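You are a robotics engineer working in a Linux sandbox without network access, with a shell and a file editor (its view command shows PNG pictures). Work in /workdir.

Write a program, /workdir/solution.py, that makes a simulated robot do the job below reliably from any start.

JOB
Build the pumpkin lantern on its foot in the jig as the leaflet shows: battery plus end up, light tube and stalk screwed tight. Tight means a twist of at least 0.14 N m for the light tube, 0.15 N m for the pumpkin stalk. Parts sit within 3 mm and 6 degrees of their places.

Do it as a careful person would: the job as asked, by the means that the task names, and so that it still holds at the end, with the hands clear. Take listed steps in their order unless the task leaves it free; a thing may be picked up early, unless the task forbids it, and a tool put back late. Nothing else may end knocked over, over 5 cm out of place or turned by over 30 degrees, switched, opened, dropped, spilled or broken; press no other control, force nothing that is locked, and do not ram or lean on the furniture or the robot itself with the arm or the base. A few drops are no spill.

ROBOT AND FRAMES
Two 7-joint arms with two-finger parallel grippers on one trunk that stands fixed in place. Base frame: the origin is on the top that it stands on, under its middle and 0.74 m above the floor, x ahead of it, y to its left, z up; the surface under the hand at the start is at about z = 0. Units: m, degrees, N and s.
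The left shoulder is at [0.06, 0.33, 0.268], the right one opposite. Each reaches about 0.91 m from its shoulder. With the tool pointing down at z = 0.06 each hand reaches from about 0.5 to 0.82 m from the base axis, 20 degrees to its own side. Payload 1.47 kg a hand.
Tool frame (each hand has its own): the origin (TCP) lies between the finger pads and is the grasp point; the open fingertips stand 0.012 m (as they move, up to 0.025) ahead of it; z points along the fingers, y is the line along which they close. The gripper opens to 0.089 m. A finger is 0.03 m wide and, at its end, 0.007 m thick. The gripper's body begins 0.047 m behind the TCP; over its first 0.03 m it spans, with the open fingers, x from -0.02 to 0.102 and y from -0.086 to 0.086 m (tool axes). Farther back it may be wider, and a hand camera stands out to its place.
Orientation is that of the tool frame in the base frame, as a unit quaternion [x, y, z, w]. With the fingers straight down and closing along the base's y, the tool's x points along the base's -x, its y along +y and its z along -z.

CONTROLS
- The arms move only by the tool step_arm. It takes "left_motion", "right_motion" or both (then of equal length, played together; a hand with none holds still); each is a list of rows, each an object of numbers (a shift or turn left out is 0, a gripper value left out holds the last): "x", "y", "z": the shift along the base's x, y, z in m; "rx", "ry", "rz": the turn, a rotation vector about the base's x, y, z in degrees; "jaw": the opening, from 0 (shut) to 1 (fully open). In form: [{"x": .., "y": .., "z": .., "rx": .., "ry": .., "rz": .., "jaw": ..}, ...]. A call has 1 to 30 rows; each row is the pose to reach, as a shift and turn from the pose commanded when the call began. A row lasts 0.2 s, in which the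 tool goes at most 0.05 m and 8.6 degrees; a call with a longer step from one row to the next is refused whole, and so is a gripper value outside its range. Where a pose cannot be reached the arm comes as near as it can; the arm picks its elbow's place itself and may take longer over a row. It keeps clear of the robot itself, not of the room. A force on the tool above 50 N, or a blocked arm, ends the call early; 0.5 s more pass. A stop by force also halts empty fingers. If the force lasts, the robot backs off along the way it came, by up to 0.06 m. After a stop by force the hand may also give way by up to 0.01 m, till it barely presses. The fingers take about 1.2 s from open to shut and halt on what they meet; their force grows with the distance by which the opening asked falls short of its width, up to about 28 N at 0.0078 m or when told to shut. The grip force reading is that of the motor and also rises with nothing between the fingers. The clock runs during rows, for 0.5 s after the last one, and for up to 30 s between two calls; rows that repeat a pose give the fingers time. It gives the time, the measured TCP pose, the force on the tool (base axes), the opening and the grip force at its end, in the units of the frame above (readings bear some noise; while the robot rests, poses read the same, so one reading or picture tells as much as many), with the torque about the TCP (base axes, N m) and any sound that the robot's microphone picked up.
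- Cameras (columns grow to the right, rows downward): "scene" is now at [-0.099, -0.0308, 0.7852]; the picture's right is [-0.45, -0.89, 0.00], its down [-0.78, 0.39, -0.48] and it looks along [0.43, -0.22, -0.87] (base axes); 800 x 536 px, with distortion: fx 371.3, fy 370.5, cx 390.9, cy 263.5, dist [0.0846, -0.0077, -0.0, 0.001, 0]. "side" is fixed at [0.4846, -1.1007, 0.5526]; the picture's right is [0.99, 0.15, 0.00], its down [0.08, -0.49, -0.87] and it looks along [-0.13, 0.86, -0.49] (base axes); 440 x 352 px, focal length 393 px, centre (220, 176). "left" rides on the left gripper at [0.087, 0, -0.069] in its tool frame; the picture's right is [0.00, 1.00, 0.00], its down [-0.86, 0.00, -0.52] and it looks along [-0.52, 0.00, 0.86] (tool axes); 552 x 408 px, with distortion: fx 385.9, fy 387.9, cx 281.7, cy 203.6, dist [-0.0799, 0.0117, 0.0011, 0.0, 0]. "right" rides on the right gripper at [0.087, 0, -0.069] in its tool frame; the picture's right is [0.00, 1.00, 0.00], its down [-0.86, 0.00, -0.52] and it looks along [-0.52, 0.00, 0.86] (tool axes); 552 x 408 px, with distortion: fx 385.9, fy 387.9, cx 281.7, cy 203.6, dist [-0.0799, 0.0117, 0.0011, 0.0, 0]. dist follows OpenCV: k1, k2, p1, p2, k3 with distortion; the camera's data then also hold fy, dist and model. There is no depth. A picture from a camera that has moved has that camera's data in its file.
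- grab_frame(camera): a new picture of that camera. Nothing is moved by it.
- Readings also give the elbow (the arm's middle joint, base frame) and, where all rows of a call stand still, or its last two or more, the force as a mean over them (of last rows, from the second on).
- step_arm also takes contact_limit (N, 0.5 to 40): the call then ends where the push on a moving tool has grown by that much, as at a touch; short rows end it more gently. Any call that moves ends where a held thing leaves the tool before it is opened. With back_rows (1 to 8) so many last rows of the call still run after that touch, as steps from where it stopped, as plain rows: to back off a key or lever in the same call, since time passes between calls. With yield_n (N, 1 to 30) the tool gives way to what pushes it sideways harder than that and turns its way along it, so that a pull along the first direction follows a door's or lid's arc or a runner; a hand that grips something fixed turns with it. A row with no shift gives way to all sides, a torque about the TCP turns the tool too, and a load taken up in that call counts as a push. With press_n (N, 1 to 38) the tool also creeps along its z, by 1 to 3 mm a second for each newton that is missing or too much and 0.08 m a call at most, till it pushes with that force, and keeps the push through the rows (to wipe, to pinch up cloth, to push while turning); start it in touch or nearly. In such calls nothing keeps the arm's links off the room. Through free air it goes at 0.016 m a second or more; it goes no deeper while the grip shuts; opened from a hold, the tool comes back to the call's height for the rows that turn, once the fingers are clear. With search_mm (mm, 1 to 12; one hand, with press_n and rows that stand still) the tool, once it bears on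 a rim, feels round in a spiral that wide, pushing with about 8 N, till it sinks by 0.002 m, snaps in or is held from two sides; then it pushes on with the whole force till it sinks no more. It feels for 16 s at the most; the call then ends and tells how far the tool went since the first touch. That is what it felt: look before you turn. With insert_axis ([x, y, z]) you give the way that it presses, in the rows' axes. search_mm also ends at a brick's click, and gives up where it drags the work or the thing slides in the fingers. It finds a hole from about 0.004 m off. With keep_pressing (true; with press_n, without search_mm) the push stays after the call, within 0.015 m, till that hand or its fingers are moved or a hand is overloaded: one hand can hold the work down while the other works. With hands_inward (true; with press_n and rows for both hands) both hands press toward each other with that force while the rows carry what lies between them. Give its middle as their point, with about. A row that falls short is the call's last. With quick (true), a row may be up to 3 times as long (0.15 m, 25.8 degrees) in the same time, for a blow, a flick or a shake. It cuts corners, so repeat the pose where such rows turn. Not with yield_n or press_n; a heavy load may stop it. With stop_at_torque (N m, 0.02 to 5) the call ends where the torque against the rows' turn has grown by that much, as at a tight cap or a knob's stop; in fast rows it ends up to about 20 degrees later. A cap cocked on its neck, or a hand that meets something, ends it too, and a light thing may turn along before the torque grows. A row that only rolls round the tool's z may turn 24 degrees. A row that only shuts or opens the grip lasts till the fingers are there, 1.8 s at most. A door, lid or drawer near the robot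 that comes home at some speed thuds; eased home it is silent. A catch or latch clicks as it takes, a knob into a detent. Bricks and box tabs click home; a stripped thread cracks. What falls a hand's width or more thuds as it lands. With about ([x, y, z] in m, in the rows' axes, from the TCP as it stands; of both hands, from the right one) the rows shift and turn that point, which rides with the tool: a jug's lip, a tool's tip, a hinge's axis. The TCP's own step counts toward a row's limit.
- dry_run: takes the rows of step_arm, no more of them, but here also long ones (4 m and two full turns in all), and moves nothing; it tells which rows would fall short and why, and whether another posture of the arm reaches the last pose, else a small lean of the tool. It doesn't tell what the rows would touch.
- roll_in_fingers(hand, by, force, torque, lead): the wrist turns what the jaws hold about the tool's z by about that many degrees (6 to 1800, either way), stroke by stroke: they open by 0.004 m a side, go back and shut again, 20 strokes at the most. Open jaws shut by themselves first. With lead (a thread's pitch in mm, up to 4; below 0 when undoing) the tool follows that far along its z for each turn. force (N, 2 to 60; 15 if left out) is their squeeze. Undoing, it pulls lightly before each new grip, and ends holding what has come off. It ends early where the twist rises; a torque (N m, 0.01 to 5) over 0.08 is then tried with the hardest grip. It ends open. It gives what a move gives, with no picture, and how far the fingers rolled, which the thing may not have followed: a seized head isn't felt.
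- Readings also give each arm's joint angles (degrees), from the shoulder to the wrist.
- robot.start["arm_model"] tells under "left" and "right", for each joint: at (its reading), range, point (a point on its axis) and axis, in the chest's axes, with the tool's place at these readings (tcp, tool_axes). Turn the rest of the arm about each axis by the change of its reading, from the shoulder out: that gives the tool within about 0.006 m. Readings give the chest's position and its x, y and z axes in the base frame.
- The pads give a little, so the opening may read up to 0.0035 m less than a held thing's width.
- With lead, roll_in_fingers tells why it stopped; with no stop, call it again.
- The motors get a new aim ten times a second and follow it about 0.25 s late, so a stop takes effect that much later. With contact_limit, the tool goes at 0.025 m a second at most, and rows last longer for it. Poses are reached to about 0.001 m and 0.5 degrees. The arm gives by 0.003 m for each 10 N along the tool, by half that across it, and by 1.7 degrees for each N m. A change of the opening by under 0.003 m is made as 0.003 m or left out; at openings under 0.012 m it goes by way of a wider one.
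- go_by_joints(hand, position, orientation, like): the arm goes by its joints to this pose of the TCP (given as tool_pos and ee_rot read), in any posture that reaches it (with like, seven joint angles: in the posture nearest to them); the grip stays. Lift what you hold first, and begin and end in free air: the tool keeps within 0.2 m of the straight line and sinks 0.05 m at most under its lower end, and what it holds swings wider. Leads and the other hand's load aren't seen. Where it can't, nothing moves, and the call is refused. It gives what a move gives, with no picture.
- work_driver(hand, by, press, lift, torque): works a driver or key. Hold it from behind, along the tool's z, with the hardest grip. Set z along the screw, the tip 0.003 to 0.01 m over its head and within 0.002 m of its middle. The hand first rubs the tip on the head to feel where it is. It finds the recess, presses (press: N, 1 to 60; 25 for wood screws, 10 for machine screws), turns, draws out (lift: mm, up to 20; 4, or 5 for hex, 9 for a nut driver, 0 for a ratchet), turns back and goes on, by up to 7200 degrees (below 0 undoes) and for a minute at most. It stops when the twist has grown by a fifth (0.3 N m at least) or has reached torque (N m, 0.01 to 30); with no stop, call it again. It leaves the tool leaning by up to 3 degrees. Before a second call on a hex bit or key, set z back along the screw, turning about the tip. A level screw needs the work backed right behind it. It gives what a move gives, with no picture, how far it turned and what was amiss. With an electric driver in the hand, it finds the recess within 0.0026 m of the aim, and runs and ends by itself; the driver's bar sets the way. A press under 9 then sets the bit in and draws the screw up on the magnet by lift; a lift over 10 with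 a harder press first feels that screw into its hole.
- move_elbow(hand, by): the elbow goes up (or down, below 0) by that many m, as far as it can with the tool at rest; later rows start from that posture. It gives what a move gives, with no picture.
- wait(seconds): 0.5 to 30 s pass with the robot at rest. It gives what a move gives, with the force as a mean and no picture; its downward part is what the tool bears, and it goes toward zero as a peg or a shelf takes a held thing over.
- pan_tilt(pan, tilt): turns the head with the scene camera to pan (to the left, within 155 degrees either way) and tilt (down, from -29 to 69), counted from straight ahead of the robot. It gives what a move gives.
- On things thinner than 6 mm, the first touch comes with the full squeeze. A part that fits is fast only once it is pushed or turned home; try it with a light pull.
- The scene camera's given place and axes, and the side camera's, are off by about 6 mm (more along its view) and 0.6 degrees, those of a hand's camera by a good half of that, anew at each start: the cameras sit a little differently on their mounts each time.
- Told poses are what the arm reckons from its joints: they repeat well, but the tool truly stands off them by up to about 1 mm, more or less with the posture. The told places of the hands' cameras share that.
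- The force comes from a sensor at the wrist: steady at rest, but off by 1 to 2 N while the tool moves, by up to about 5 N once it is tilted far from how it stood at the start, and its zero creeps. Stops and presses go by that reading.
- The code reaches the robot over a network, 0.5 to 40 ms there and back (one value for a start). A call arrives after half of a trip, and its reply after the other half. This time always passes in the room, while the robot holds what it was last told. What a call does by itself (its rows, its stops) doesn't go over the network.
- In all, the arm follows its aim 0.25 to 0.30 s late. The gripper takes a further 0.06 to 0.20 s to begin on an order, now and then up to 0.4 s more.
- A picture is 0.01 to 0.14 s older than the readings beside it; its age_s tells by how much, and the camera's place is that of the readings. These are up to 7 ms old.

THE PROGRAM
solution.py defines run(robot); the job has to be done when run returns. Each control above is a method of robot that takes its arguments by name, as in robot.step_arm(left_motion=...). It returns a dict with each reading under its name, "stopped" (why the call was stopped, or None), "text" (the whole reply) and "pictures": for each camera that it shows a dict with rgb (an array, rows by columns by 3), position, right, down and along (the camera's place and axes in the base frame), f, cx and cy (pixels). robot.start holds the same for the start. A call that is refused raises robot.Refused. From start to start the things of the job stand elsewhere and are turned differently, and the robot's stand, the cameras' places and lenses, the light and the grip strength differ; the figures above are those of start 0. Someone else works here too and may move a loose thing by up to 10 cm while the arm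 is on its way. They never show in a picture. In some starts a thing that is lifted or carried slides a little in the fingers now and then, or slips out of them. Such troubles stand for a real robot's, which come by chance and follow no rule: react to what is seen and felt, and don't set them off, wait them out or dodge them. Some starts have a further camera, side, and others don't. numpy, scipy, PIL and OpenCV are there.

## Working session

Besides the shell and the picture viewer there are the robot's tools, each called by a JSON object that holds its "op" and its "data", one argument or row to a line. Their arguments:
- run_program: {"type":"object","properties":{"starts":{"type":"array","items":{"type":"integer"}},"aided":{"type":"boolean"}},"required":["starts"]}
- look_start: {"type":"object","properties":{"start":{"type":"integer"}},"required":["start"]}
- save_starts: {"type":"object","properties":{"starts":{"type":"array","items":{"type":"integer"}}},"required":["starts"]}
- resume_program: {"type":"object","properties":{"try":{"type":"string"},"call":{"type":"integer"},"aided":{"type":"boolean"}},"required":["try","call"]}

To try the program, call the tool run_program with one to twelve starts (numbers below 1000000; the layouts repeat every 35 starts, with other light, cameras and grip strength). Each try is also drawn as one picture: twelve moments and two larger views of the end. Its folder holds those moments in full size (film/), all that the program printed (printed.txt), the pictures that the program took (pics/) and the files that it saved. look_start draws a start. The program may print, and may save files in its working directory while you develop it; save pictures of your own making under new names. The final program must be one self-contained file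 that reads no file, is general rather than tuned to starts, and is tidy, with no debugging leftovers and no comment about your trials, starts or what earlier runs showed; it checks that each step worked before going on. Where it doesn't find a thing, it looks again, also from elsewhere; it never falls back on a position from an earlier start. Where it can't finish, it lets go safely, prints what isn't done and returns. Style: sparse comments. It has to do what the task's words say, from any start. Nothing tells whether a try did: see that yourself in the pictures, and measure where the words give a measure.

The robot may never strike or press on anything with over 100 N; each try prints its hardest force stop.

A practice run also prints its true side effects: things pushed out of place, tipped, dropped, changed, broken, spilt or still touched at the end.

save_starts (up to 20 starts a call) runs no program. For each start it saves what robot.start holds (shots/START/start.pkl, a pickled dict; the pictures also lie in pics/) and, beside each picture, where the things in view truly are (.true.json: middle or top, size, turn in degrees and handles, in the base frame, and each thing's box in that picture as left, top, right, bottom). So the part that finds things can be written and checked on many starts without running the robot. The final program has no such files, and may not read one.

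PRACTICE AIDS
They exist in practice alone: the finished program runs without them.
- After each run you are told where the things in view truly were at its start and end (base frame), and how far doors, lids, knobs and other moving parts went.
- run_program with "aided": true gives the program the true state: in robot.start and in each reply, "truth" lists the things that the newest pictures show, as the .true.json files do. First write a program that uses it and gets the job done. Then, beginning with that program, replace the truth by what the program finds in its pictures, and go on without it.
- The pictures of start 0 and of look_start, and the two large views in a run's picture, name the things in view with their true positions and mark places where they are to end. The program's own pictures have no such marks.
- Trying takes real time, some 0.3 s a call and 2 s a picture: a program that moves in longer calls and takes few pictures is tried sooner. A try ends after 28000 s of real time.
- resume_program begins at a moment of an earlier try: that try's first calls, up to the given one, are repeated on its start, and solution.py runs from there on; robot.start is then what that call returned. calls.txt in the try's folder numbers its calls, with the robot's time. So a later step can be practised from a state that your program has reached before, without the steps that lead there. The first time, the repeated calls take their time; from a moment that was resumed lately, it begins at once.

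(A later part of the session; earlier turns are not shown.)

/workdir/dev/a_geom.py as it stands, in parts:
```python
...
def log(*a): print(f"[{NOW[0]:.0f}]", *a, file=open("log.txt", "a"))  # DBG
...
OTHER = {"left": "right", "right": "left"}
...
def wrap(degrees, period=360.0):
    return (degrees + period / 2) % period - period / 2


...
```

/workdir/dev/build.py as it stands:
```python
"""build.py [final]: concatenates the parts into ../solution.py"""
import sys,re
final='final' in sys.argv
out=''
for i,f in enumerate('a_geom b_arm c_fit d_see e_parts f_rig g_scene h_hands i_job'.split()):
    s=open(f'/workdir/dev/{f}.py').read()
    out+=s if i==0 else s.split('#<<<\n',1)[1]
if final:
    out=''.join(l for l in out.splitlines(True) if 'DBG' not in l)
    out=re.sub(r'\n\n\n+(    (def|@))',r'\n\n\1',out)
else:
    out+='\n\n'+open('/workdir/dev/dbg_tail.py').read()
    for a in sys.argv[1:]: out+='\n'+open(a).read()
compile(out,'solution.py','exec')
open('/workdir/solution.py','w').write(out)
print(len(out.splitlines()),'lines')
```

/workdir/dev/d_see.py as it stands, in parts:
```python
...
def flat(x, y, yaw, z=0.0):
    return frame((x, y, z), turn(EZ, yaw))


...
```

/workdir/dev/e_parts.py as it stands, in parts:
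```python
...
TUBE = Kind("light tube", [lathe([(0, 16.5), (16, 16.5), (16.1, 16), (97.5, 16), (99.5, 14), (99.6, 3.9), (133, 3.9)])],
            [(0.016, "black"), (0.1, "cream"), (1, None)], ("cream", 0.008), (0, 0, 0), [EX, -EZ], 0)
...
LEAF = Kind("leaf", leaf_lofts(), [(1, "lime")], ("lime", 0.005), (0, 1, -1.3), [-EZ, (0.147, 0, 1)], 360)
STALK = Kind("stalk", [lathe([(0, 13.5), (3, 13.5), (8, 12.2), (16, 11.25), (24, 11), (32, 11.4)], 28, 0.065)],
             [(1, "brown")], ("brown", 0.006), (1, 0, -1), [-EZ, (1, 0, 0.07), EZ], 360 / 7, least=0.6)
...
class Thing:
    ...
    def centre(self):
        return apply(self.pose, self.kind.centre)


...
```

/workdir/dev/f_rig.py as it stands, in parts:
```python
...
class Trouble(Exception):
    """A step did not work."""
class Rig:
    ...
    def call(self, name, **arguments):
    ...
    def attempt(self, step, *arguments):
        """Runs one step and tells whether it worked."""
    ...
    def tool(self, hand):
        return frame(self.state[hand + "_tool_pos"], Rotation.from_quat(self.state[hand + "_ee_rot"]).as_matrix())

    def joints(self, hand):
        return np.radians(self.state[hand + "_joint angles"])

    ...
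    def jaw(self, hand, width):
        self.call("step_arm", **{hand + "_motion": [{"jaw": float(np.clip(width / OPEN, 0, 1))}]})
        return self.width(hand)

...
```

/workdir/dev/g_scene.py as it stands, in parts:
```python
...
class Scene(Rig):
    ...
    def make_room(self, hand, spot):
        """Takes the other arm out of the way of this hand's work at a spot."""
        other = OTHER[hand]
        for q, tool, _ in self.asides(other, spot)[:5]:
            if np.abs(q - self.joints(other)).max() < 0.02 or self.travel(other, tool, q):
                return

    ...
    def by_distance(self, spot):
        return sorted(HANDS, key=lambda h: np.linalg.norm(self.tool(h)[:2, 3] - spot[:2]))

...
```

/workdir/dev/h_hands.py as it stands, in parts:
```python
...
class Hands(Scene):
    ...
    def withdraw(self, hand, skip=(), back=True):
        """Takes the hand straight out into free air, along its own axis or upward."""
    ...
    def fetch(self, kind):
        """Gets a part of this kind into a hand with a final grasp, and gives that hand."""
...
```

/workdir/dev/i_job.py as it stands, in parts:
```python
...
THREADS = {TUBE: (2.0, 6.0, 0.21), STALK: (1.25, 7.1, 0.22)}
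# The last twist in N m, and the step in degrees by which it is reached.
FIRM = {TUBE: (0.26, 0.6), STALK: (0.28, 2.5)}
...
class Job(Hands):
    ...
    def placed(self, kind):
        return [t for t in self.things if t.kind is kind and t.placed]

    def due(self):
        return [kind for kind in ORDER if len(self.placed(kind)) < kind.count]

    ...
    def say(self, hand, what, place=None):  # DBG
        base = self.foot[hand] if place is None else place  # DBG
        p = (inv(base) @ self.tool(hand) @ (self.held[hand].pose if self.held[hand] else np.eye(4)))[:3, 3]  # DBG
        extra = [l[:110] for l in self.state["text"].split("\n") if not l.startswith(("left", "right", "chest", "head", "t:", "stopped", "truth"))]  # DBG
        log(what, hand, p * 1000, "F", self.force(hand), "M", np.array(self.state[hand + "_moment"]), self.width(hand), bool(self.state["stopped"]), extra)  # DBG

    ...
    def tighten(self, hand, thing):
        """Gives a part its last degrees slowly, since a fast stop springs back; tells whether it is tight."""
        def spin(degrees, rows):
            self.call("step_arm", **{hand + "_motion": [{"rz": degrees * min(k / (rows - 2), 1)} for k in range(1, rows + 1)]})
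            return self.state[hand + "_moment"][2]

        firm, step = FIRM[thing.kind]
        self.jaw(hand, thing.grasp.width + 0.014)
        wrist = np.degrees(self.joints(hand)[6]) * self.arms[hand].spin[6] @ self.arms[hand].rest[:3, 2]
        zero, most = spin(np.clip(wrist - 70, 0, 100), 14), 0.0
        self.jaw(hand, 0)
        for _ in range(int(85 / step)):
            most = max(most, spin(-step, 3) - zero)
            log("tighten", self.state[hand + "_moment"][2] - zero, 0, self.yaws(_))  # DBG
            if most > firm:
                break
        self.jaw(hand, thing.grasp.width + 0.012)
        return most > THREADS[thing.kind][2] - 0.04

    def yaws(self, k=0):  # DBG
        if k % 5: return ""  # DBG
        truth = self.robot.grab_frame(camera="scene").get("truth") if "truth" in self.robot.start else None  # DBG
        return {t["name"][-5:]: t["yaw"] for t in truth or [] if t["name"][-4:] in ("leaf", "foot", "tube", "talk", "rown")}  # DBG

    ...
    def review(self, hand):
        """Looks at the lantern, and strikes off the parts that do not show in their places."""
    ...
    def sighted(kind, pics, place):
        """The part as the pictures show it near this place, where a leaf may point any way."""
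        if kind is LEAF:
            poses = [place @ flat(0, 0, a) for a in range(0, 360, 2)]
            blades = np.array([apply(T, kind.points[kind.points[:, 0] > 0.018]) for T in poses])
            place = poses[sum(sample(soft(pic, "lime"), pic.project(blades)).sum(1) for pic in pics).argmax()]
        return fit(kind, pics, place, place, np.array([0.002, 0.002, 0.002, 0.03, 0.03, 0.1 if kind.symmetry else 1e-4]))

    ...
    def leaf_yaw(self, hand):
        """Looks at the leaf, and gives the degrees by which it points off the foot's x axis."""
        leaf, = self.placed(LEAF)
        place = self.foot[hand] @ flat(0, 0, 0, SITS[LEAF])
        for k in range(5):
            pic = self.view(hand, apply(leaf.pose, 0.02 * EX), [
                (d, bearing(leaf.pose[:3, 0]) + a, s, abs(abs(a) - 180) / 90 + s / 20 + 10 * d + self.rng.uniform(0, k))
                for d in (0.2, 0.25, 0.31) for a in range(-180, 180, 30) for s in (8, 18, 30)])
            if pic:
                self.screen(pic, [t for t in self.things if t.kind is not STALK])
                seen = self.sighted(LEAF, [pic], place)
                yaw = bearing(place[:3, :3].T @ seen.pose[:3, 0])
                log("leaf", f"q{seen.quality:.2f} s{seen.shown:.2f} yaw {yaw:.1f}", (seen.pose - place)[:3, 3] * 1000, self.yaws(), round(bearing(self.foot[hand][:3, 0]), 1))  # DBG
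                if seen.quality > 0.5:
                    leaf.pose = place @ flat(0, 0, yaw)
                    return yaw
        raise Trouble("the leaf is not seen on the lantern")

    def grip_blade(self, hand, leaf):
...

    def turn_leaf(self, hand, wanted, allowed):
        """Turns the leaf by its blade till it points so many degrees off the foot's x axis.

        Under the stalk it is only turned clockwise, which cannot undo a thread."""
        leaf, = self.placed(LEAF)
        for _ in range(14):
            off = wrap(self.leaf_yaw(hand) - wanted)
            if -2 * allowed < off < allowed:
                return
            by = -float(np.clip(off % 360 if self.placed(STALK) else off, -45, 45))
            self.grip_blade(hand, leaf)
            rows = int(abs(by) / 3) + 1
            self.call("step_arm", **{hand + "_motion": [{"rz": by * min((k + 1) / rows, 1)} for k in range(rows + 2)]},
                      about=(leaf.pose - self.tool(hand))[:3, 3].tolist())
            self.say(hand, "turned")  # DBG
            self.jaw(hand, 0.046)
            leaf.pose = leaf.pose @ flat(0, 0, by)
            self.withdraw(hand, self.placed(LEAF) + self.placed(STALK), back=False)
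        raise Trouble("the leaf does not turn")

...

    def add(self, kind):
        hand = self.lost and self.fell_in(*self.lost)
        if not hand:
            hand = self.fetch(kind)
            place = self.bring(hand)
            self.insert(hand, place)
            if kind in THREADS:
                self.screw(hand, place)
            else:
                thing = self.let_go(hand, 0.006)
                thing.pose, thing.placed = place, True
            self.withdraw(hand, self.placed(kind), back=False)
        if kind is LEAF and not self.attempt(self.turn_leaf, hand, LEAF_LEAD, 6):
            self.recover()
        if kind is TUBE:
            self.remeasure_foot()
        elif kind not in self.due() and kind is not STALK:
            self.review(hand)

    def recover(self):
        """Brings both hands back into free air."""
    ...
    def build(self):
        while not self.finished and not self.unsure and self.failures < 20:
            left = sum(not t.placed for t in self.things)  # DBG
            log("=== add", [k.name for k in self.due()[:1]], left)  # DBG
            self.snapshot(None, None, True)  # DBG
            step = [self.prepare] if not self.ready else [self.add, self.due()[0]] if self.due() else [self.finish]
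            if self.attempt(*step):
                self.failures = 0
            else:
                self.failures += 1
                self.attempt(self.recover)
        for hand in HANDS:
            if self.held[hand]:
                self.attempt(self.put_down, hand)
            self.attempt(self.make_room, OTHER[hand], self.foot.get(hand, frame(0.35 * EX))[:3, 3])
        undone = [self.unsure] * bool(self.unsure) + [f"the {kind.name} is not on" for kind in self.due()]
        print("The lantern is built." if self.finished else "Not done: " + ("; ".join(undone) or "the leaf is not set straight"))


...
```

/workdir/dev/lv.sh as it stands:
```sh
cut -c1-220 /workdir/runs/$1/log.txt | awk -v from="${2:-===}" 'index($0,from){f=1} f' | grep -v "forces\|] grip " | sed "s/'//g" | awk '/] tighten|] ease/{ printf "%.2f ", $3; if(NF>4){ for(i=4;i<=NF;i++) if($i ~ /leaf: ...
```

```bash
sh /workdir/dev/lv.sh 043_start29 "leaf"
```

```text
[743] leaf q0.57 s1.00 yaw 5.9 [-0.78  0.84 -1.15] {crown: 154.0,  leaf: -132.0,  tube: 164.0, stalk: -9.0,  foot: -136.0} -137.1
[753] turned right [ 29.98  -5.51 151.75] F [0.4 0.3 0.1] M [-0.01  0.06  0.01] 0.0319 False []
[760] leaf q0.60 s1.00 yaw -11.2 [ 0.52 -0.91 -1.42] {crown: 154.0,  leaf: -148.0,  tube: 164.0, stalk: -9.0,  foot: -136.0} -137.1
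[760] === add [stalk] 2
[770] pick stalk right q0.82 d1.0 a0.0 tilt0 w0.023 True [ 0.41 -0.18  0.01] [10.02 10.93] | err [ 0.03 -1.07  0.19] tilt 0/0
[782] stopped go_by_joints stopped (right hand): the held thing left the tool; the commanded pose is now the measured one
[782] TROUBLE add the stalk slipped out of the right hand | call:1074 < follow:1186 < travel:1171 < hover:2129 < bring:2136 < add:2382
[783] === add [stalk] 1
[792] look_for stalk [0.38 0.18 0.16] 1 [(array([0.47, 0.14, 0.01]), np.float64(0.9)), (array([ 0.61, -0.23,  0.01]), np.float64(0.67))]
[808] pick stalk left q0.91 d1.4 a2.3 tilt2 w0.023 False [0.47 0.14 0.01] [ 2.64 15.  ] | err [-0.4   0.24  0.33] tilt 92/92
[824] held stalk left [l] q0.69 s0.85 [-3.95 -0.52 -1.01] [ 0.32  1.58 -0.09] | err [0.2  1.46 1.49] tilt 26/29
[844] pick stalk left q0.93 d0.4 a0.0 tilt0 w0.023 True [0.39 0.49 0.01] [13.76 15.  ] | err [1.18 0.74 0.01] tilt 0/0
[852] held stalk left [l] q0.68 s0.85 [0.56 0.16 0.53] [ 0.1   0.34 -0.51] | err [ 0.2  -0.12 -0.81] tilt 1/0
[856] down left [-0.02  0.58  6.64] F [-0.5  1.2  1.3] M [-0.17  0.    0.02] 0.0223 True []
[917] roll left [  0.65  -0.04 181.26] F [0.2 0.8 0.2] M [-0.13  0.04  0.02] 0.0348 False [fingers rolled: 940.0, strokes: 6]
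[978] roll left [  0.65   0.1  178.36] F [ 0.6  0.9 -0.2] M [-0.16  0.1   0.01] 0.0348 False [fingers rolled: 940.0, strokes: 6]
[1013] stopped roll_in_fingers the twist at the wrist rose to the torque asked for
[1013] roll left [  0.29   0.31 178.86] F [0.6 0.7 0. ] M [-0.12  0.1   0.01] 0.0348 True [fingers rolled: 290.0, strokes: 4]
0.03 o154 e-153 u164 a-154 o-136 | 0.31 
[1027] proud -0.39651789760572487 True
[1029] === add [] 1
[1032] leaf q0.95 s0.51 yaw -17.5 [ 0.72 -0.64 -1.43] {crown: 153.0,  leaf: -154.0,  tube: 163.0, stalk: -155.0,  foot: -137.0} -136.9
[1044] turned left [ 15.5  -27.78 151.86] F [ 1.6 -2.8  0.3] M [-0.25  0.05  0.06] 0.0319 False []
[1049] leaf q0.94 s0.51 yaw -60.0 [-0.35  0.64 -0.91] {crown: 147.0,  leaf: 163.0,  tube: 163.0, stalk: 163.0,  foot: -137.0} -136.9
[1061] turned left [ -4.81 -30.   153.26] F [-6.8 -4.5  4.3] M [-0.36  0.34 -0.06] 0.0319 False []
[1069] leaf q0.96 s0.53 yaw -87.8 [-0.24 -0.09 -1.49] {crown: 140.0,  leaf: 135.0,  tube: 163.0, stalk: 136.0,  foot: -136.0} -136.9
[1081] turned left [-18.37 -24.29 152.76] F [-7.9 -1.5  4.3] M [-0.24  0.48 -0.04] 0.0319 False []
[1090] leaf q0.97 s0.50 yaw -117.1 [-0.63  0.21 -1.33] {crown: 132.0,  leaf: 106.0,  tube: 163.0, stalk: 107.0,  foot: -137.0} -136.9
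[1101] turned left [-26.61 -12.17 152.76] F [-10.6   1.7   7.8] M [-0.02  0.64 -0.1 ] 0.0319 False []
[1107] leaf q0.96 s0.50 yaw -142.3 [-0.29  0.44 -1.13] {crown: 125.0,  leaf: 81.0,  tube: 163.0, stalk: 83.0,  foot: -137.0} -136.9
[1118] turned left [-30.9    0.07 153.06] F [-7.6  8.4  7. ] M [ 0.11  0.42 -0.05] 0.0317 False []
[1124] leaf q0.94 s0.50 yaw -160.9 [ 0.82 -0.24 -1.28] {crown: 118.0,  leaf: 62.0,  tube: 164.0, stalk: 83.0,  foot: -136.0} -136.9
[1135] turned left [-28.92   8.76 153.56] F [-6.  10.8  7.5] M [0.26 0.49 0.1 ] 0.0317 False []
[1141] leaf q0.49 s0.50 yaw 168.8 [ 0.31 -0.06  0.28] {crown: 111.0,  leaf: 47.0,  tube: 163.0, stalk: 83.0,  foot: -136.0} -136.9
[1143] leaf q0.50 s0.50 yaw 169.2 [ 0.38 -0.23  0.37] {crown: 111.0,  leaf: 47.0,  tube: 163.0, stalk: 83.0,  foot: -136.0} -136.9
[1145] leaf q0.49 s0.50 yaw 169.3 [ 0.42 -0.25  0.34] {crown: 111.0,  leaf: 47.0,  tube: 163.0, stalk: 83.0,  foot: -136.0} -136.9
[1148] leaf q0.48 s0.50 yaw 169.4 [ 0.48 -0.23  0.25] {crown: 111.0,  leaf: 47.0,  tube: 163.0, stalk: 83.0,  foot: -136.0} -136.9
[1150] leaf q0.49 s0.50 yaw 169.3 [ 0.39 -0.26  0.26] {crown: 111.0,  leaf: 47.0,  tube: 163.0, stalk: 83.0,  foot: -136.0} -136.9
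[1150] TROUBLE finish the leaf is not seen on the lantern | leaf_yaw:2337 < turn_leaf:2356 < finish:2374
[1150] === add [] 1
[1158] leaf q0.50 s0.50 yaw 168.5 [-0.2  -0.19 -0.07] {crown: 111.0,  leaf: 47.0,  tube: 163.0, stalk: 83.0,  foot: -136.0} -137.1
[1160] leaf q0.51 s0.50 yaw 168.5 [-0.2  -0.19 -0.01] {crown: 111.0,  leaf: 47.0,  tube: 163.0, stalk: 83.0,  foot: -136.0} -137.1
[1172] turned right [-20.57  21.05 155.14] F [ 1.4 10.5 -1. ] M [ 0.4  -0.12  0.32] 0.0329 False []
[1177] leaf q0.16 s0.50 yaw 142.0 [ 0.46  0.3  -0.08] {crown: 102.0,  leaf: 30.0,  tube: 164.0, stalk: 83.0,  foot: -136.0} -137.1
[1180] leaf q0.13 s0.50 yaw 142.5 [0.17 0.27 0.  ] {crown: 102.0,  leaf: 30.0,  tube: 164.0, stalk: 83.0,  foot: -136.0} -137.1
[1182] leaf q0.11 s0.50 yaw 142.5 [ 0.16  0.28 -0.06] {crown: 102.0,  leaf: 30.0,  tube: 164.0, stalk: 83.0,  foot: -136.0} -137.1
[1185] leaf q0.14 s0.51 yaw 140.5 [ 0.05 -0.02  0.1 ] {crown: 102.0,  leaf: 30.0,  tube: 164.0, stalk: 83.0,  foot: -136.0} -137.1
[1188] leaf q0.13 s0.50 yaw 142.6 [0.33 0.22 0.2 ] {crown: 102.0,  leaf: 30.0,  tube: 164.0, stalk: 83.0,  foot: -136.0} -137.1
[1188] TROUBLE finish the leaf is not seen on the lantern | leaf_yaw:2337 < turn_leaf:2356 < finish:2374
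[1188] === add [] 1
[1190] leaf q0.12 s0.50 yaw 142.8 [-0.09  0.07 -0.13] {crown: 102.0,  leaf: 30.0,  tube: 164.0, stalk: 83.0,  foot: -136.0} -137.1
[1192] leaf q0.11 s0.50 yaw 142.9 [-0.13  0.05 -0.11] {crown: 102.0,  leaf: 30.0,  tube: 164.0, stalk: 83.0,  foot: -136.0} -137.1
[1195] leaf q0.13 s0.50 yaw 141.7 [-0.24  0.13  0.12] {crown: 102.0,  leaf: 30.0,  tube: 164.0, stalk: 83.0,  foot: -136.0} -137.1
[1198] leaf q0.16 s0.50 yaw 142.8 [-0.14 -0.02 -0.12] {crown: 102.0,  leaf: 30.0,  tube: 164.0, stalk: 83.0,  foot: -136.0} -137.1
[1200] leaf q0.15 s0.50 yaw 142.3 [ 0.14 -0.12 -0.06] {crown: 102.0,  leaf: 30.0,  tube: 164.0, stalk: 83.0,  foot: -136.0} -137.1
[1200] TROUBLE finish the leaf is not seen on the lantern | leaf_yaw:2337 < turn_leaf:2356 < finish:2374
[1200] === add [] 1
[1210] leaf q0.16 s0.51 yaw 140.6 [0.22 0.32 0.05] {crown: 102.0,  leaf: 30.0,  tube: 164.0, stalk: 83.0,  foot: -136.0} -136.9
[1212] leaf q0.14 s0.51 yaw 140.7 [0.01 0.17 0.1 ] {crown: 102.0,  leaf: 30.0,  tube: 164.0, stalk: 83.0,  foot: -136.0} -136.9
[1215] leaf q0.16 s0.50 yaw 141.9 [0.42 0.09 0.16] {crown: 102.0,  leaf: 30.0,  tube: 164.0, stalk: 83.0,  foot: -136.0} -136.9
[1218] leaf q0.16 s0.50 yaw 139.0 [-0.15  0.28 -0.08] {crown: 102.0,  leaf: 30.0,  tube: 164.0, stalk: 83.0,  foot: -136.0} -136.9
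[1220] leaf q0.16 s0.50 yaw 139.7 [-0.56  0.06  0.36] {crown: 102.0,  leaf: 30.0,  tube: 164.0, stalk: 83.0,  foot: -136.0} -136.9
[1220] TROUBLE finish the leaf is not seen on the lantern | leaf_yaw:2337 < turn_leaf:2356 < finish:2374
[1220] === add [] 1
[1223] leaf q0.13 s0.51 yaw 140.9 [0.32 0.3  0.  ] {crown: 102.0,  leaf: 30.0,  tube: 164.0, stalk: 83.0,  foot: -136.0} -136.9
[1226] leaf q0.11 s0.50 yaw 142.5 [-0.16 -0.05  0.06] {crown: 102.0,  leaf: 30.0,  tube: 164.0, stalk: 83.0,  foot: -136.0} -136.9
[1229] leaf q0.14 s0.50 yaw 140.8 [-0.07  0.25  0.21] {crown: 102.0,  leaf: 30.0,  tube: 164.0, stalk: 83.0,  foot: -136.0} -136.9
[1232] leaf q0.15 s0.51 yaw 140.5 [0.03 0.18 0.18] {crown: 102.0,  leaf: 30.0,  tube: 164.0, stalk: 83.0,  foot: -136.0} -136.9
[1235] leaf q0.14 s0.50 yaw 140.8 [-0.19  0.35  0.06] {crown: 102.0,  leaf: 30.0,  tube: 164.0, stalk: 83.0,  foot: -136.0} -136.9
[1235] TROUBLE finish the leaf is not seen on the lantern | leaf_yaw:2337 < turn_leaf:2356 < finish:2374
[1235] === add [] 1
[1244] leaf q0.10 s0.50 yaw 142.6 [ 0.18  0.23 -0.16] {crown: 102.0,  leaf: 30.0,  tube: 164.0, stalk: 83.0,  foot: -136.0} -137.1
[1246] leaf q0.11 s0.50 yaw 142.4 [ 0.24  0.32 -0.09] {crown: 102.0,  leaf: 30.0,  tube: 164.0, stalk: 83.0,  foot: -136.0} -137.1
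[1249] leaf q0.15 s0.51 yaw 140.3 [ 0.06 -0.05 -0.06] {crown: 102.0,  leaf: 30.0,  tube: 164.0, stalk: 83.0,  foot: -136.0} -137.1
[1252] leaf q0.15 s0.50 yaw 143.2 [-0.49 -0.19  0.3 ] {crown: 102.0,  leaf: 30.0,  tube: 164.0, stalk: 83.0,  foot: -136.0} -137.1
[1254] leaf q0.16 s0.50 yaw 142.0 [ 0.15 -0.05  0.16] {crown: 102.0,  leaf: 30.0,  tube: 164.0, stalk: 83.0,  foot: -136.0} -137.1
[1254] TROUBLE finish the leaf is not seen on the lantern | leaf_yaw:2337 < turn_leaf:2356 < finish:2374
[1254] === add [] 1
[1257] leaf q0.14 s0.50 yaw 142.2 [ 0.17  0.17 -0.08] {crown: 102.0,  leaf: 30.0,  tube: 164.0, stalk: 83.0,  foot: -136.0} -137.1
[1259] leaf q0.14 s0.50 yaw 142.1 [-0.04  0.08 -0.03] {crown: 102.0,  leaf: 30.0,  tube: 164.0, stalk: 83.0,  foot: -136.0} -137.1
[1261] leaf q0.16 s0.50 yaw 142.3 [0.62 0.12 0.02] {crown: 102.0,  leaf: 30.0,  tube: 164.0, stalk: 83.0,  foot: -136.0} -137.1
[1264] leaf q0.13 s0.52 yaw 145.7 [ 0.07  0.43 -0.07] {crown: 102.0,  leaf: 30.0,  tube: 164.0, stalk: 83.0,  foot: -136.0} -137.1
[1267] leaf q0.16 s0.50 yaw 142.3 [ 0.18  0.01 -0.  ] {crown: 102.0,  leaf: 30.0,  tube: 164.0, stalk: 83.0,  foot: -136.0} -137.1
[1267] TROUBLE finish the leaf is not seen on the lantern | leaf_yaw:2337 < turn_leaf:2356 < finish:2374
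[1267] === add [] 1
[1275] leaf q0.15 s0.51 yaw 141.2 [-0.4   0.01  0.03] {crown: 102.0,  leaf: 30.0,  tube: 164.0, stalk: 83.0,  foot: -136.0} -136.9
[1278] leaf q0.16 s0.51 yaw 140.8 [0.2  0.16 0.17] {crown: 102.0,  leaf: 30.0,  tube: 164.0, stalk: 83.0,  foot: -136.0} -136.9
[1281] leaf q0.11 s0.50 yaw 141.0 [-0.25  0.31  0.22] {crown: 102.0,  leaf: 30.0,  tube: 164.0, stalk: 83.0,  foot: -136.0} -136.9
[1283] leaf q0.18 s0.50 yaw 142.5 [-0.69  0.43  0.11] {crown: 102.0,  leaf: 30.0,  tube: 164.0, stalk: 83.0,  foot: -136.0} -136.9
[1286] leaf q0.19 s0.51 yaw 139.9 [0.31 0.24 0.04] {crown: 102.0,  leaf: 30.0,  tube: 164.0, stalk: 83.0,  foot: -136.0} -136.9
[1286] TROUBLE finish the leaf is not seen on the lantern | leaf_yaw:2337 < turn_leaf:2356 < finish:2374
[1286] === add [] 1
[1289] leaf q0.16 s0.50 yaw 144.3 [ 0.74  0.17 -0.19] {crown: 102.0,  leaf: 30.0,  tube: 164.0, stalk: 83.0,  foot: -136.0} -136.9
[1291] leaf q0.13 s0.50 yaw 144.7 [ 0.15 -0.   -0.12] {crown: 102.0,  leaf: 30.0,  tube: 164.0, stalk: 83.0,  foot: -136.0} -136.9
[1294] leaf q0.13 s0.50 yaw 143.8 [ 0.87 -0.03 -0.07] {crown: 102.0,  leaf: 30.0,  tube: 164.0, stalk: 83.0,  foot: -136.0} -136.9
[1297] leaf q0.15 s0.51 yaw 142.5 [0.15 0.19 0.11] {crown: 102.0,  leaf: 30.0,  tube: 164.0, stalk: 83.0,  foot: -136.0} -136.9
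[1301] leaf q0.22 s0.51 yaw 139.5 [ 0.06 -0.21 -0.  ] {crown: 102.0,  leaf: 30.0,  tube: 164.0, stalk: 83.0,  foot: -136.0} -136.9
[1301] TROUBLE finish the leaf is not seen on the lantern | leaf_yaw:2337 < turn_leaf:2356 < finish:2374
[1301] === add [] 1
[1309] leaf q0.14 s0.50 yaw 142.1 [ 0.37 -0.02 -0.08] {crown: 102.0,  leaf: 30.0,  tube: 164.0, stalk: 83.0,  foot: -136.0} -137.1
[1312] leaf q0.14 s0.50 yaw 142.6 [-0.16 -0.33  0.18] {crown: 102.0,  leaf: 30.0,  tube: 164.0, stalk: 83.0,  foot: -136.0} -137.1
[1315] leaf q0.14 s0.51 yaw 143.2 [ 0.06  0.41 -0.05] {crown: 102.0,  leaf: 30.0,  tube: 164.0, stalk: 83.0,  foot: -136.0} -137.1
[1318] leaf q0.16 s0.50 yaw 141.4 [ 0.47  0.29 -0.06] {crown: 102.0,  leaf: 30.0,  tube: 164.0, stalk: 83.0,  foot: -136.0} -137.1
[1320] leaf q0.17 s0.50 yaw 142.1 [ 0.67 -0.02  0.25] {crown: 102.0,  leaf: 30.0,  tube: 164.0, stalk: 83.0,  foot: -136.0} -137.1
[1320] TROUBLE finish the leaf is not seen on the lantern | leaf_yaw:2337 < turn_leaf:2356 < finish:2374
[1320] === add [] 1
[1323] leaf q0.12 s0.50 yaw 142.4 [-0.16  0.09 -0.13] {crown: 102.0,  leaf: 30.0,  tube: 164.0, stalk: 83.0,  foot: -136.0} -137.1
[1325] leaf q0.18 s0.50 yaw 142.1 [ 0.72 -0.13  0.27] {crown: 102.0,  leaf: 30.0,  tube: 164.0, stalk: 83.0,  foot: -136.0} -137.1
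[1327] leaf q0.17 s0.50 yaw 141.9 [ 0.56 -0.12  0.06] {crown: 102.0,  leaf: 30.0,  tube: 164.0, stalk: 83.0,  foot: -136.0} -137.1
[1330] leaf q0.13 s0.52 yaw 145.5 [ 0.06  0.34 -0.05] {crown: 102.0,  leaf: 30.0,  tube: 164.0, stalk: 83.0,  foot: -136.0} -137.1
[1334] leaf q0.15 s0.51 yaw 138.8 [ 0.06  0.15 -0.02] {crown: 102.0,  leaf: 30.0,  tube: 164.0, stalk: 83.0,  foot: -136.0} -137.1
[1334] TROUBLE finish the leaf is not seen on the lantern | leaf_yaw:2337 < turn_leaf:2356 < finish:2374
[1334] === add [] 1
[1340] leaf q0.17 s0.51 yaw 140.4 [ 0.32 -0.04  0.01] {crown: 102.0,  leaf: 30.0,  tube: 164.0, stalk: 83.0,  foot: -136.0} -136.9
[1342] leaf q0.14 s0.51 yaw 140.3 [0.25 0.   0.04] {crown: 102.0,  leaf: 30.0,  tube: 164.0, stalk: 83.0,  foot: -136.0} -136.9
[1345] leaf q0.13 s0.50 yaw 141.8 [-0.11  0.3  -0.06] {crown: 102.0,  leaf: 30.0,  tube: 164.0, stalk: 83.0,  foot: -136.0} -136.9
[1348] leaf q0.13 s0.51 yaw 140.7 [ 0.15 -0.01  0.08] {crown: 102.0,  leaf: 30.0,  tube: 164.0, stalk: 83.0,  foot: -136.0} -136.9
[1352] leaf q0.15 s0.50 yaw 143.8 [ 0.56  0.18 -0.07] {crown: 102.0,  leaf: 30.0,  tube: 164.0, stalk: 83.0,  foot: -136.0} -136.9
[1352] TROUBLE finish the leaf is not seen on the lantern | leaf_yaw:2337 < turn_leaf:2356 < finish:2374
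[1352] === add [] 1
[1354] leaf q0.15 s0.50 yaw 144.1 [ 0.45  0.17 -0.29] {crown: 102.0,  leaf: 30.0,  tube: 164.0, stalk: 83.0,  foot: -136.0} -136.9
[1356] leaf q0.15 s0.50 yaw 143.4 [-0.19 -0.1  -0.15] {crown: 102.0,  leaf: 30.0,  tube: 164.0, stalk: 83.0,  foot: -136.0} -136.9
[1359] leaf q0.12 s0.50 yaw 144.1 [ 0.62  0.06 -0.22] {crown: 102.0,  leaf: 30.0,  tube: 164.0, stalk: 83.0,  foot: -136.0} -136.9
[1362] leaf q0.14 s0.50 yaw 144.3 [ 0.58 -0.01 -0.28] {crown: 102.0,  leaf: 30.0,  tube: 164.0, stalk: 83.0,  foot: -136.0} -136.9
[1364] leaf q0.13 s0.50 yaw 142.3 [0.04 0.12 0.16] {crown: 102.0,  leaf: 30.0,  tube: 164.0, stalk: 83.0,  foot: -136.0} -136.9
[1364] TROUBLE finish the leaf is not seen on the lantern | leaf_yaw:2337 < turn_leaf:2356 < finish:2374
[1364] === add [] 1
[1371] leaf q0.12 s0.50 yaw 142.9 [0.14 0.19 0.09] {crown: 102.0,  leaf: 30.0,  tube: 164.0, stalk: 83.0,  foot: -136.0} -137.1
[1374] leaf q0.10 s0.50 yaw 142.5 [-0.13  0.19  0.07] {crown: 102.0,  leaf: 30.0,  tube: 164.0, stalk: 83.0,  foot: -136.0} -137.1
[1376] leaf q0.12 s0.50 yaw 142.6 [0.1  0.17 0.  ] {crown: 102.0,  leaf: 30.0,  tube: 164.0, stalk: 83.0,  foot: -136.0} -137.1
[1379] leaf q0.13 s0.50 yaw 142.7 [0.25 0.16 0.03] {crown: 102.0,  leaf: 30.0,  tube: 164.0, stalk: 83.0,  foot: -136.0} -137.1
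[1381] leaf q0.15 s0.50 yaw 142.5 [ 0.47  0.08 -0.03] {crown: 102.0,  leaf: 30.0,  tube: 164.0, stalk: 83.0,  foot: -136.0} -137.1
[1381] TROUBLE finish the leaf is not seen on the lantern | leaf_yaw:2337 < turn_leaf:2356 < finish:2374
[1381] === add [] 1
[1383] leaf q0.13 s0.50 yaw 142.6 [ 0.24  0.12 -0.03] {crown: 102.0,  leaf: 30.0,  tube: 164.0, stalk: 83.0,  foot: -136.0} -137.1
[1386] leaf q0.13 s0.50 yaw 143.4 [ 0.85  0.2  -0.16] {crown: 102.0,  leaf: 30.0,  tube: 164.0, stalk: 83.0,  foot: -136.0} -137.1
[1388] leaf q0.15 s0.50 yaw 142.1 [ 0.05 -0.02 -0.01] {crown: 102.0,  leaf: 30.0,  tube: 164.0, stalk: 83.0,  foot: -136.0} -137.1
[1391] leaf q0.15 s0.51 yaw 140.4 [ 0.28 -0.05  0.13] {crown: 102.0,  leaf: 30.0,  tube: 164.0, stalk: 83.0,  foot: -136.0} -137.1
[1394] leaf q0.14 s0.50 yaw 141.1 [ 0.13  0.25 -0.  ] {crown: 102.0,  leaf: 30.0,  tube: 164.0, stalk: 83.0,  foot: -136.0} -137.1
[1394] TROUBLE finish the leaf is not seen on the lantern | leaf_yaw:2337 < turn_leaf:2356 < finish:2374
[1394] === add [] 1
[1402] leaf q0.10 s0.51 yaw 140.1 [ 0.25  0.13 -0.01] {crown: 102.0,  leaf: 30.0,  tube: 164.0, stalk: 83.0,  foot: -136.0} -136.9
[1404] leaf q0.14 s0.51 yaw 140.3 [0.18 0.02 0.06] {crown: 102.0,  leaf: 30.0,  tube: 164.0, stalk: 83.0,  foot: -136.0} -136.9
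[1407] leaf q0.14 s0.50 yaw 142.2 [-0.15  0.45 -0.03] {crown: 102.0,  leaf: 30.0,  tube: 164.0, stalk: 83.0,  foot: -136.0} -136.9
[1410] leaf q0.16 s0.51 yaw 140.4 [0.31 0.1  0.08] {crown: 102.0,  leaf: 30.0,  tube: 164.0, stalk: 83.0,  foot: -136.0} -136.9
[1413] leaf q0.11 s0.51 yaw 141.8 [-0.42  0.28 -0.  ] {crown: 102.0,  leaf: 30.0,  tube: 164.0, stalk: 83.0,  foot: -136.0} -136.9
[1413] TROUBLE finish the leaf is not seen on the lantern | leaf_yaw:2337 < turn_leaf:2356 < finish:2374
[1413] === add [] 1
[1415] leaf q0.14 s0.51 yaw 140.4 [0.23 0.15 0.01] {crown: 102.0,  leaf: 30.0,  tube: 164.0, stalk: 83.0,  foot: -136.0} -136.9
[1418] leaf q0.13 s0.51 yaw 140.7 [ 0.19  0.16 -0.04] {crown: 102.0,  leaf: 30.0,  tube: 164.0, stalk: 83.0,  foot: -136.0} -136.9
[1421] leaf q0.17 s0.51 yaw 139.6 [-0.32  0.04  0.27] {crown: 102.0,  leaf: 30.0,  tube: 164.0, stalk: 83.0,  foot: -136.0} -136.9
[1424] leaf q0.18 s0.50 yaw 142.3 [ 0.37 -0.03  0.04] {crown: 102.0,  leaf: 30.0,  tube: 164.0, stalk: 83.0,  foot: -136.0} -136.9
[1427] leaf q0.11 s0.50 yaw 143.3 [ 0.23  0.26 -0.2 ] {crown: 102.0,  leaf: 30.0,  tube: 164.0, stalk: 83.0,  foot: -136.0} -136.9
[1427] TROUBLE finish the leaf is not seen on the lantern | leaf_yaw:2337 < turn_leaf:2356 < finish:2374
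[1427] === add [] 1
[1435] leaf q0.11 s0.50 yaw 142.8 [ 0.07  0.03 -0.17] {crown: 102.0,  leaf: 30.0,  tube: 164.0, stalk: 83.0,  foot: -136.0} -137.1
[1438] leaf q0.13 s0.50 yaw 143.8 [-0.44  0.25  0.03] {crown: 102.0,  leaf: 30.0,  tube: 164.0, stalk: 83.0,  foot: -136.0} -137.1
[1440] leaf q0.10 s0.50 yaw 142.6 [ 0.08  0.05 -0.19] {crown: 102.0,  leaf: 30.0,  tube: 164.0, stalk: 83.0,  foot: -136.0} -137.1
[1442] leaf q0.19 s0.51 yaw 140.8 [-0.29  0.03  0.04] {crown: 102.0,  leaf: 30.0,  tube: 164.0, stalk: 83.0,  foot: -136.0} -137.1
[1445] leaf q0.12 s0.50 yaw 142.0 [-0.11 -0.09 -0.1 ] {crown: 102.0,  leaf: 30.0,  tube: 164.0, stalk: 83.0,  foot: -136.0} -137.1
[1445] TROUBLE finish the leaf is not seen on the lantern | leaf_yaw:2337 < turn_leaf:2356 < finish:2374
[1445] === add [] 1
[1448] leaf q0.13 s0.50 yaw 142.8 [ 0.52  0.19 -0.04] {crown: 102.0,  leaf: 30.0,  tube: 164.0, stalk: 83.0,  foot: -136.0} -137.1
[1451] leaf q0.14 s0.51 yaw 140.5 [-0.04  0.04  0.03] {crown: 102.0,  leaf: 30.0,  tube: 164.0, stalk: 83.0,  foot: -136.0} -137.1
[1454] leaf q0.17 s0.51 yaw 140.5 [0.13 0.26 0.03] {crown: 102.0,  leaf: 30.0,  tube: 164.0, stalk: 83.0,  foot: -136.0} -137.1
[1456] leaf q0.14 s0.50 yaw 143.0 [0.34 0.35 0.01] {crown: 102.0,  leaf: 30.0,  tube: 164.0, stalk: 83.0,  foot: -136.0} -137.1
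[1458] leaf q0.13 s0.50 yaw 143.0 [ 0.39  0.39 -0.04] {crown: 102.0,  leaf: 30.0,  tube: 164.0, stalk: 83.0,  foot: -136.0} -137.1
[1458] TROUBLE finish the leaf is not seen on the lantern | leaf_yaw:2337 < turn_leaf:2356 < finish:2374
[1458] === add [] 1
[1468] leaf q0.15 s0.51 yaw 140.8 [0.27 0.01 0.12] {crown: 102.0,  leaf: 30.0,  tube: 164.0, stalk: 83.0,  foot: -136.0} -136.9
[1471] leaf q0.10 s0.50 yaw 143.8 [ 0.24 -0.04 -0.04] {crown: 102.0,  leaf: 30.0,  tube: 164.0, stalk: 83.0,  foot: -136.0} -136.9
[1474] leaf q0.13 s0.51 yaw 143.2 [-0.09  0.17 -0.08] {crown: 102.0,  leaf: 30.0,  tube: 164.0, stalk: 83.0,  foot: -136.0} -136.9
[1477] leaf q0.15 s0.51 yaw 140.7 [0.11 0.12 0.31] {crown: 102.0,  leaf: 30.0,  tube: 164.0, stalk: 83.0,  foot: -136.0} -136.9
[1481] leaf q0.13 s0.52 yaw 144.9 [0.04 0.21 0.25] {crown: 102.0,  leaf: 30.0,  tube: 164.0, stalk: 83.0,  foot: -136.0} -136.9
[1481] TROUBLE finish the leaf is not seen on the lantern | leaf_yaw:2337 < turn_leaf:2356 < finish:2374
[1484] TROUBLE run None | 
```

```bash
cd /workdir/dev; cat > /tmp/e.py <<'EOF'
f='/workdir/dev/i_job.py'
s=open(f).read()
def between(a,b,new):
    global s
    i=s.index(a); k=s.index(b,i); s=s[:i]+new+s[k:]
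def sub(a,b):
    global s
    assert s.count(a)==1,a; s=s.replace(a,b)
between('# The last twist in','BLADE = ','''# The last twist in N m, how often it is to be felt, and the step in degrees by which it is reached.
FIRM = {TUBE: (0.26, 1, 0.6), STALK: (0.24, 3, 2.5)}
# The stalk takes the leaf along, so the leaf is put on this many degrees ahead and set straight at the end.
LEAF_LEAD = 27
''')
between('        firm, step = FIRM','    def yaws(','''        firm, times, step = FIRM[thing.kind]
        self.jaw(hand, thing.grasp.width + 0.014)
        wrist = np.degrees(self.joints(hand)[6]) * self.arms[hand].spin[6] @ self.arms[hand].rest[:3, 2]
        zero, twists = spin(np.clip(wrist - 70, 0, 100), 14), []
        self.jaw(hand, 0)
        while len(twists) * step < 85 and sum(t > firm for t in twists) < times:
            twists.append(spin(-step, 3) - zero)
            log("tighten", twists[-1], 0, self.yaws(len(twists) - 1))  # DBG
        self.jaw(hand, thing.grasp.width + 0.012)
        return max(twists) > THREADS[thing.kind][2] - 0.04

''')
sub("if seen.quality > 0.5:\n                    leaf.pose","if seen.quality > 0.4:\n                    leaf.pose")
between('    def turn_leaf(self','    def add(self','''    def turn_leaf(self, hand, wanted):
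        """Turns the leaf by its blade to point so many degrees off the foot's x axis, and gives what it shows then.

        Under the stalk it is only turned clockwise, which cannot undo a thread."""
        leaf, = self.placed(LEAF)
        self.make_room(hand, leaf.centre())
        for _ in range(7):
            yaw = self.leaf_yaw(hand)
            by = float(np.clip(wrap(wanted - yaw), -45, 45))
            if abs(by) < 2.5 or by > 0 and self.placed(STALK):
                return yaw
            self.grip_blade(hand, leaf)
            rows = int(abs(by) / 3) + 1
            self.call("step_arm", **{hand + "_motion": [{"rz": by * min((k + 1) / rows, 1)} for k in range(rows + 2)]},
                      about=(leaf.pose - self.tool(hand))[:3, 3].tolist(), contact_limit=7)
            self.say(hand, "turned")  # DBG
            self.jaw(hand, 0.046)
            leaf.pose = leaf.pose @ flat(0, 0, by)
            self.withdraw(hand, self.placed(LEAF) + self.placed(STALK), back=False)
        raise Trouble("the leaf does not turn")

    def lead_leaf(self, hand):
        if not self.attempt(self.turn_leaf, hand, LEAF_LEAD):
            self.recover()

    def finish(self):
        hand = self.by_distance(self.foot["left"][:3, 3])[self.failures % 2]
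        yaw = self.turn_leaf(hand, 0.5)
        self.review(hand)
        self.finished, self.unsure = True, f"the leaf points {yaw:.0f} degrees off" if abs(yaw) > 6 else None

''')
sub('''            hand = self.fetch(kind)
''','''            hand = self.fetch(kind)
            if kind is STALK and self.failures:
                self.lead_leaf(OTHER[hand])
''')
sub('''        if kind is LEAF and not self.attempt(self.turn_leaf, hand, LEAF_LEAD, 6):
            self.recover()
''','''        if kind is LEAF:
            self.lead_leaf(hand)
''')
between('        undone = [','\n\n\ndef run','''        undone = [self.unsure] * bool(self.unsure) + [f"the {kind.name} is not on" for kind in self.due()]
        undone += ["the leaf is not set straight"] * (not self.finished)
        print("Not done: " + "; ".join(undone) if undone else "The lantern is built.")''')
open(f,'w').write(s)
EOF
python3 /tmp/e.py; python3 build.py
```

```text
2492 lines
```

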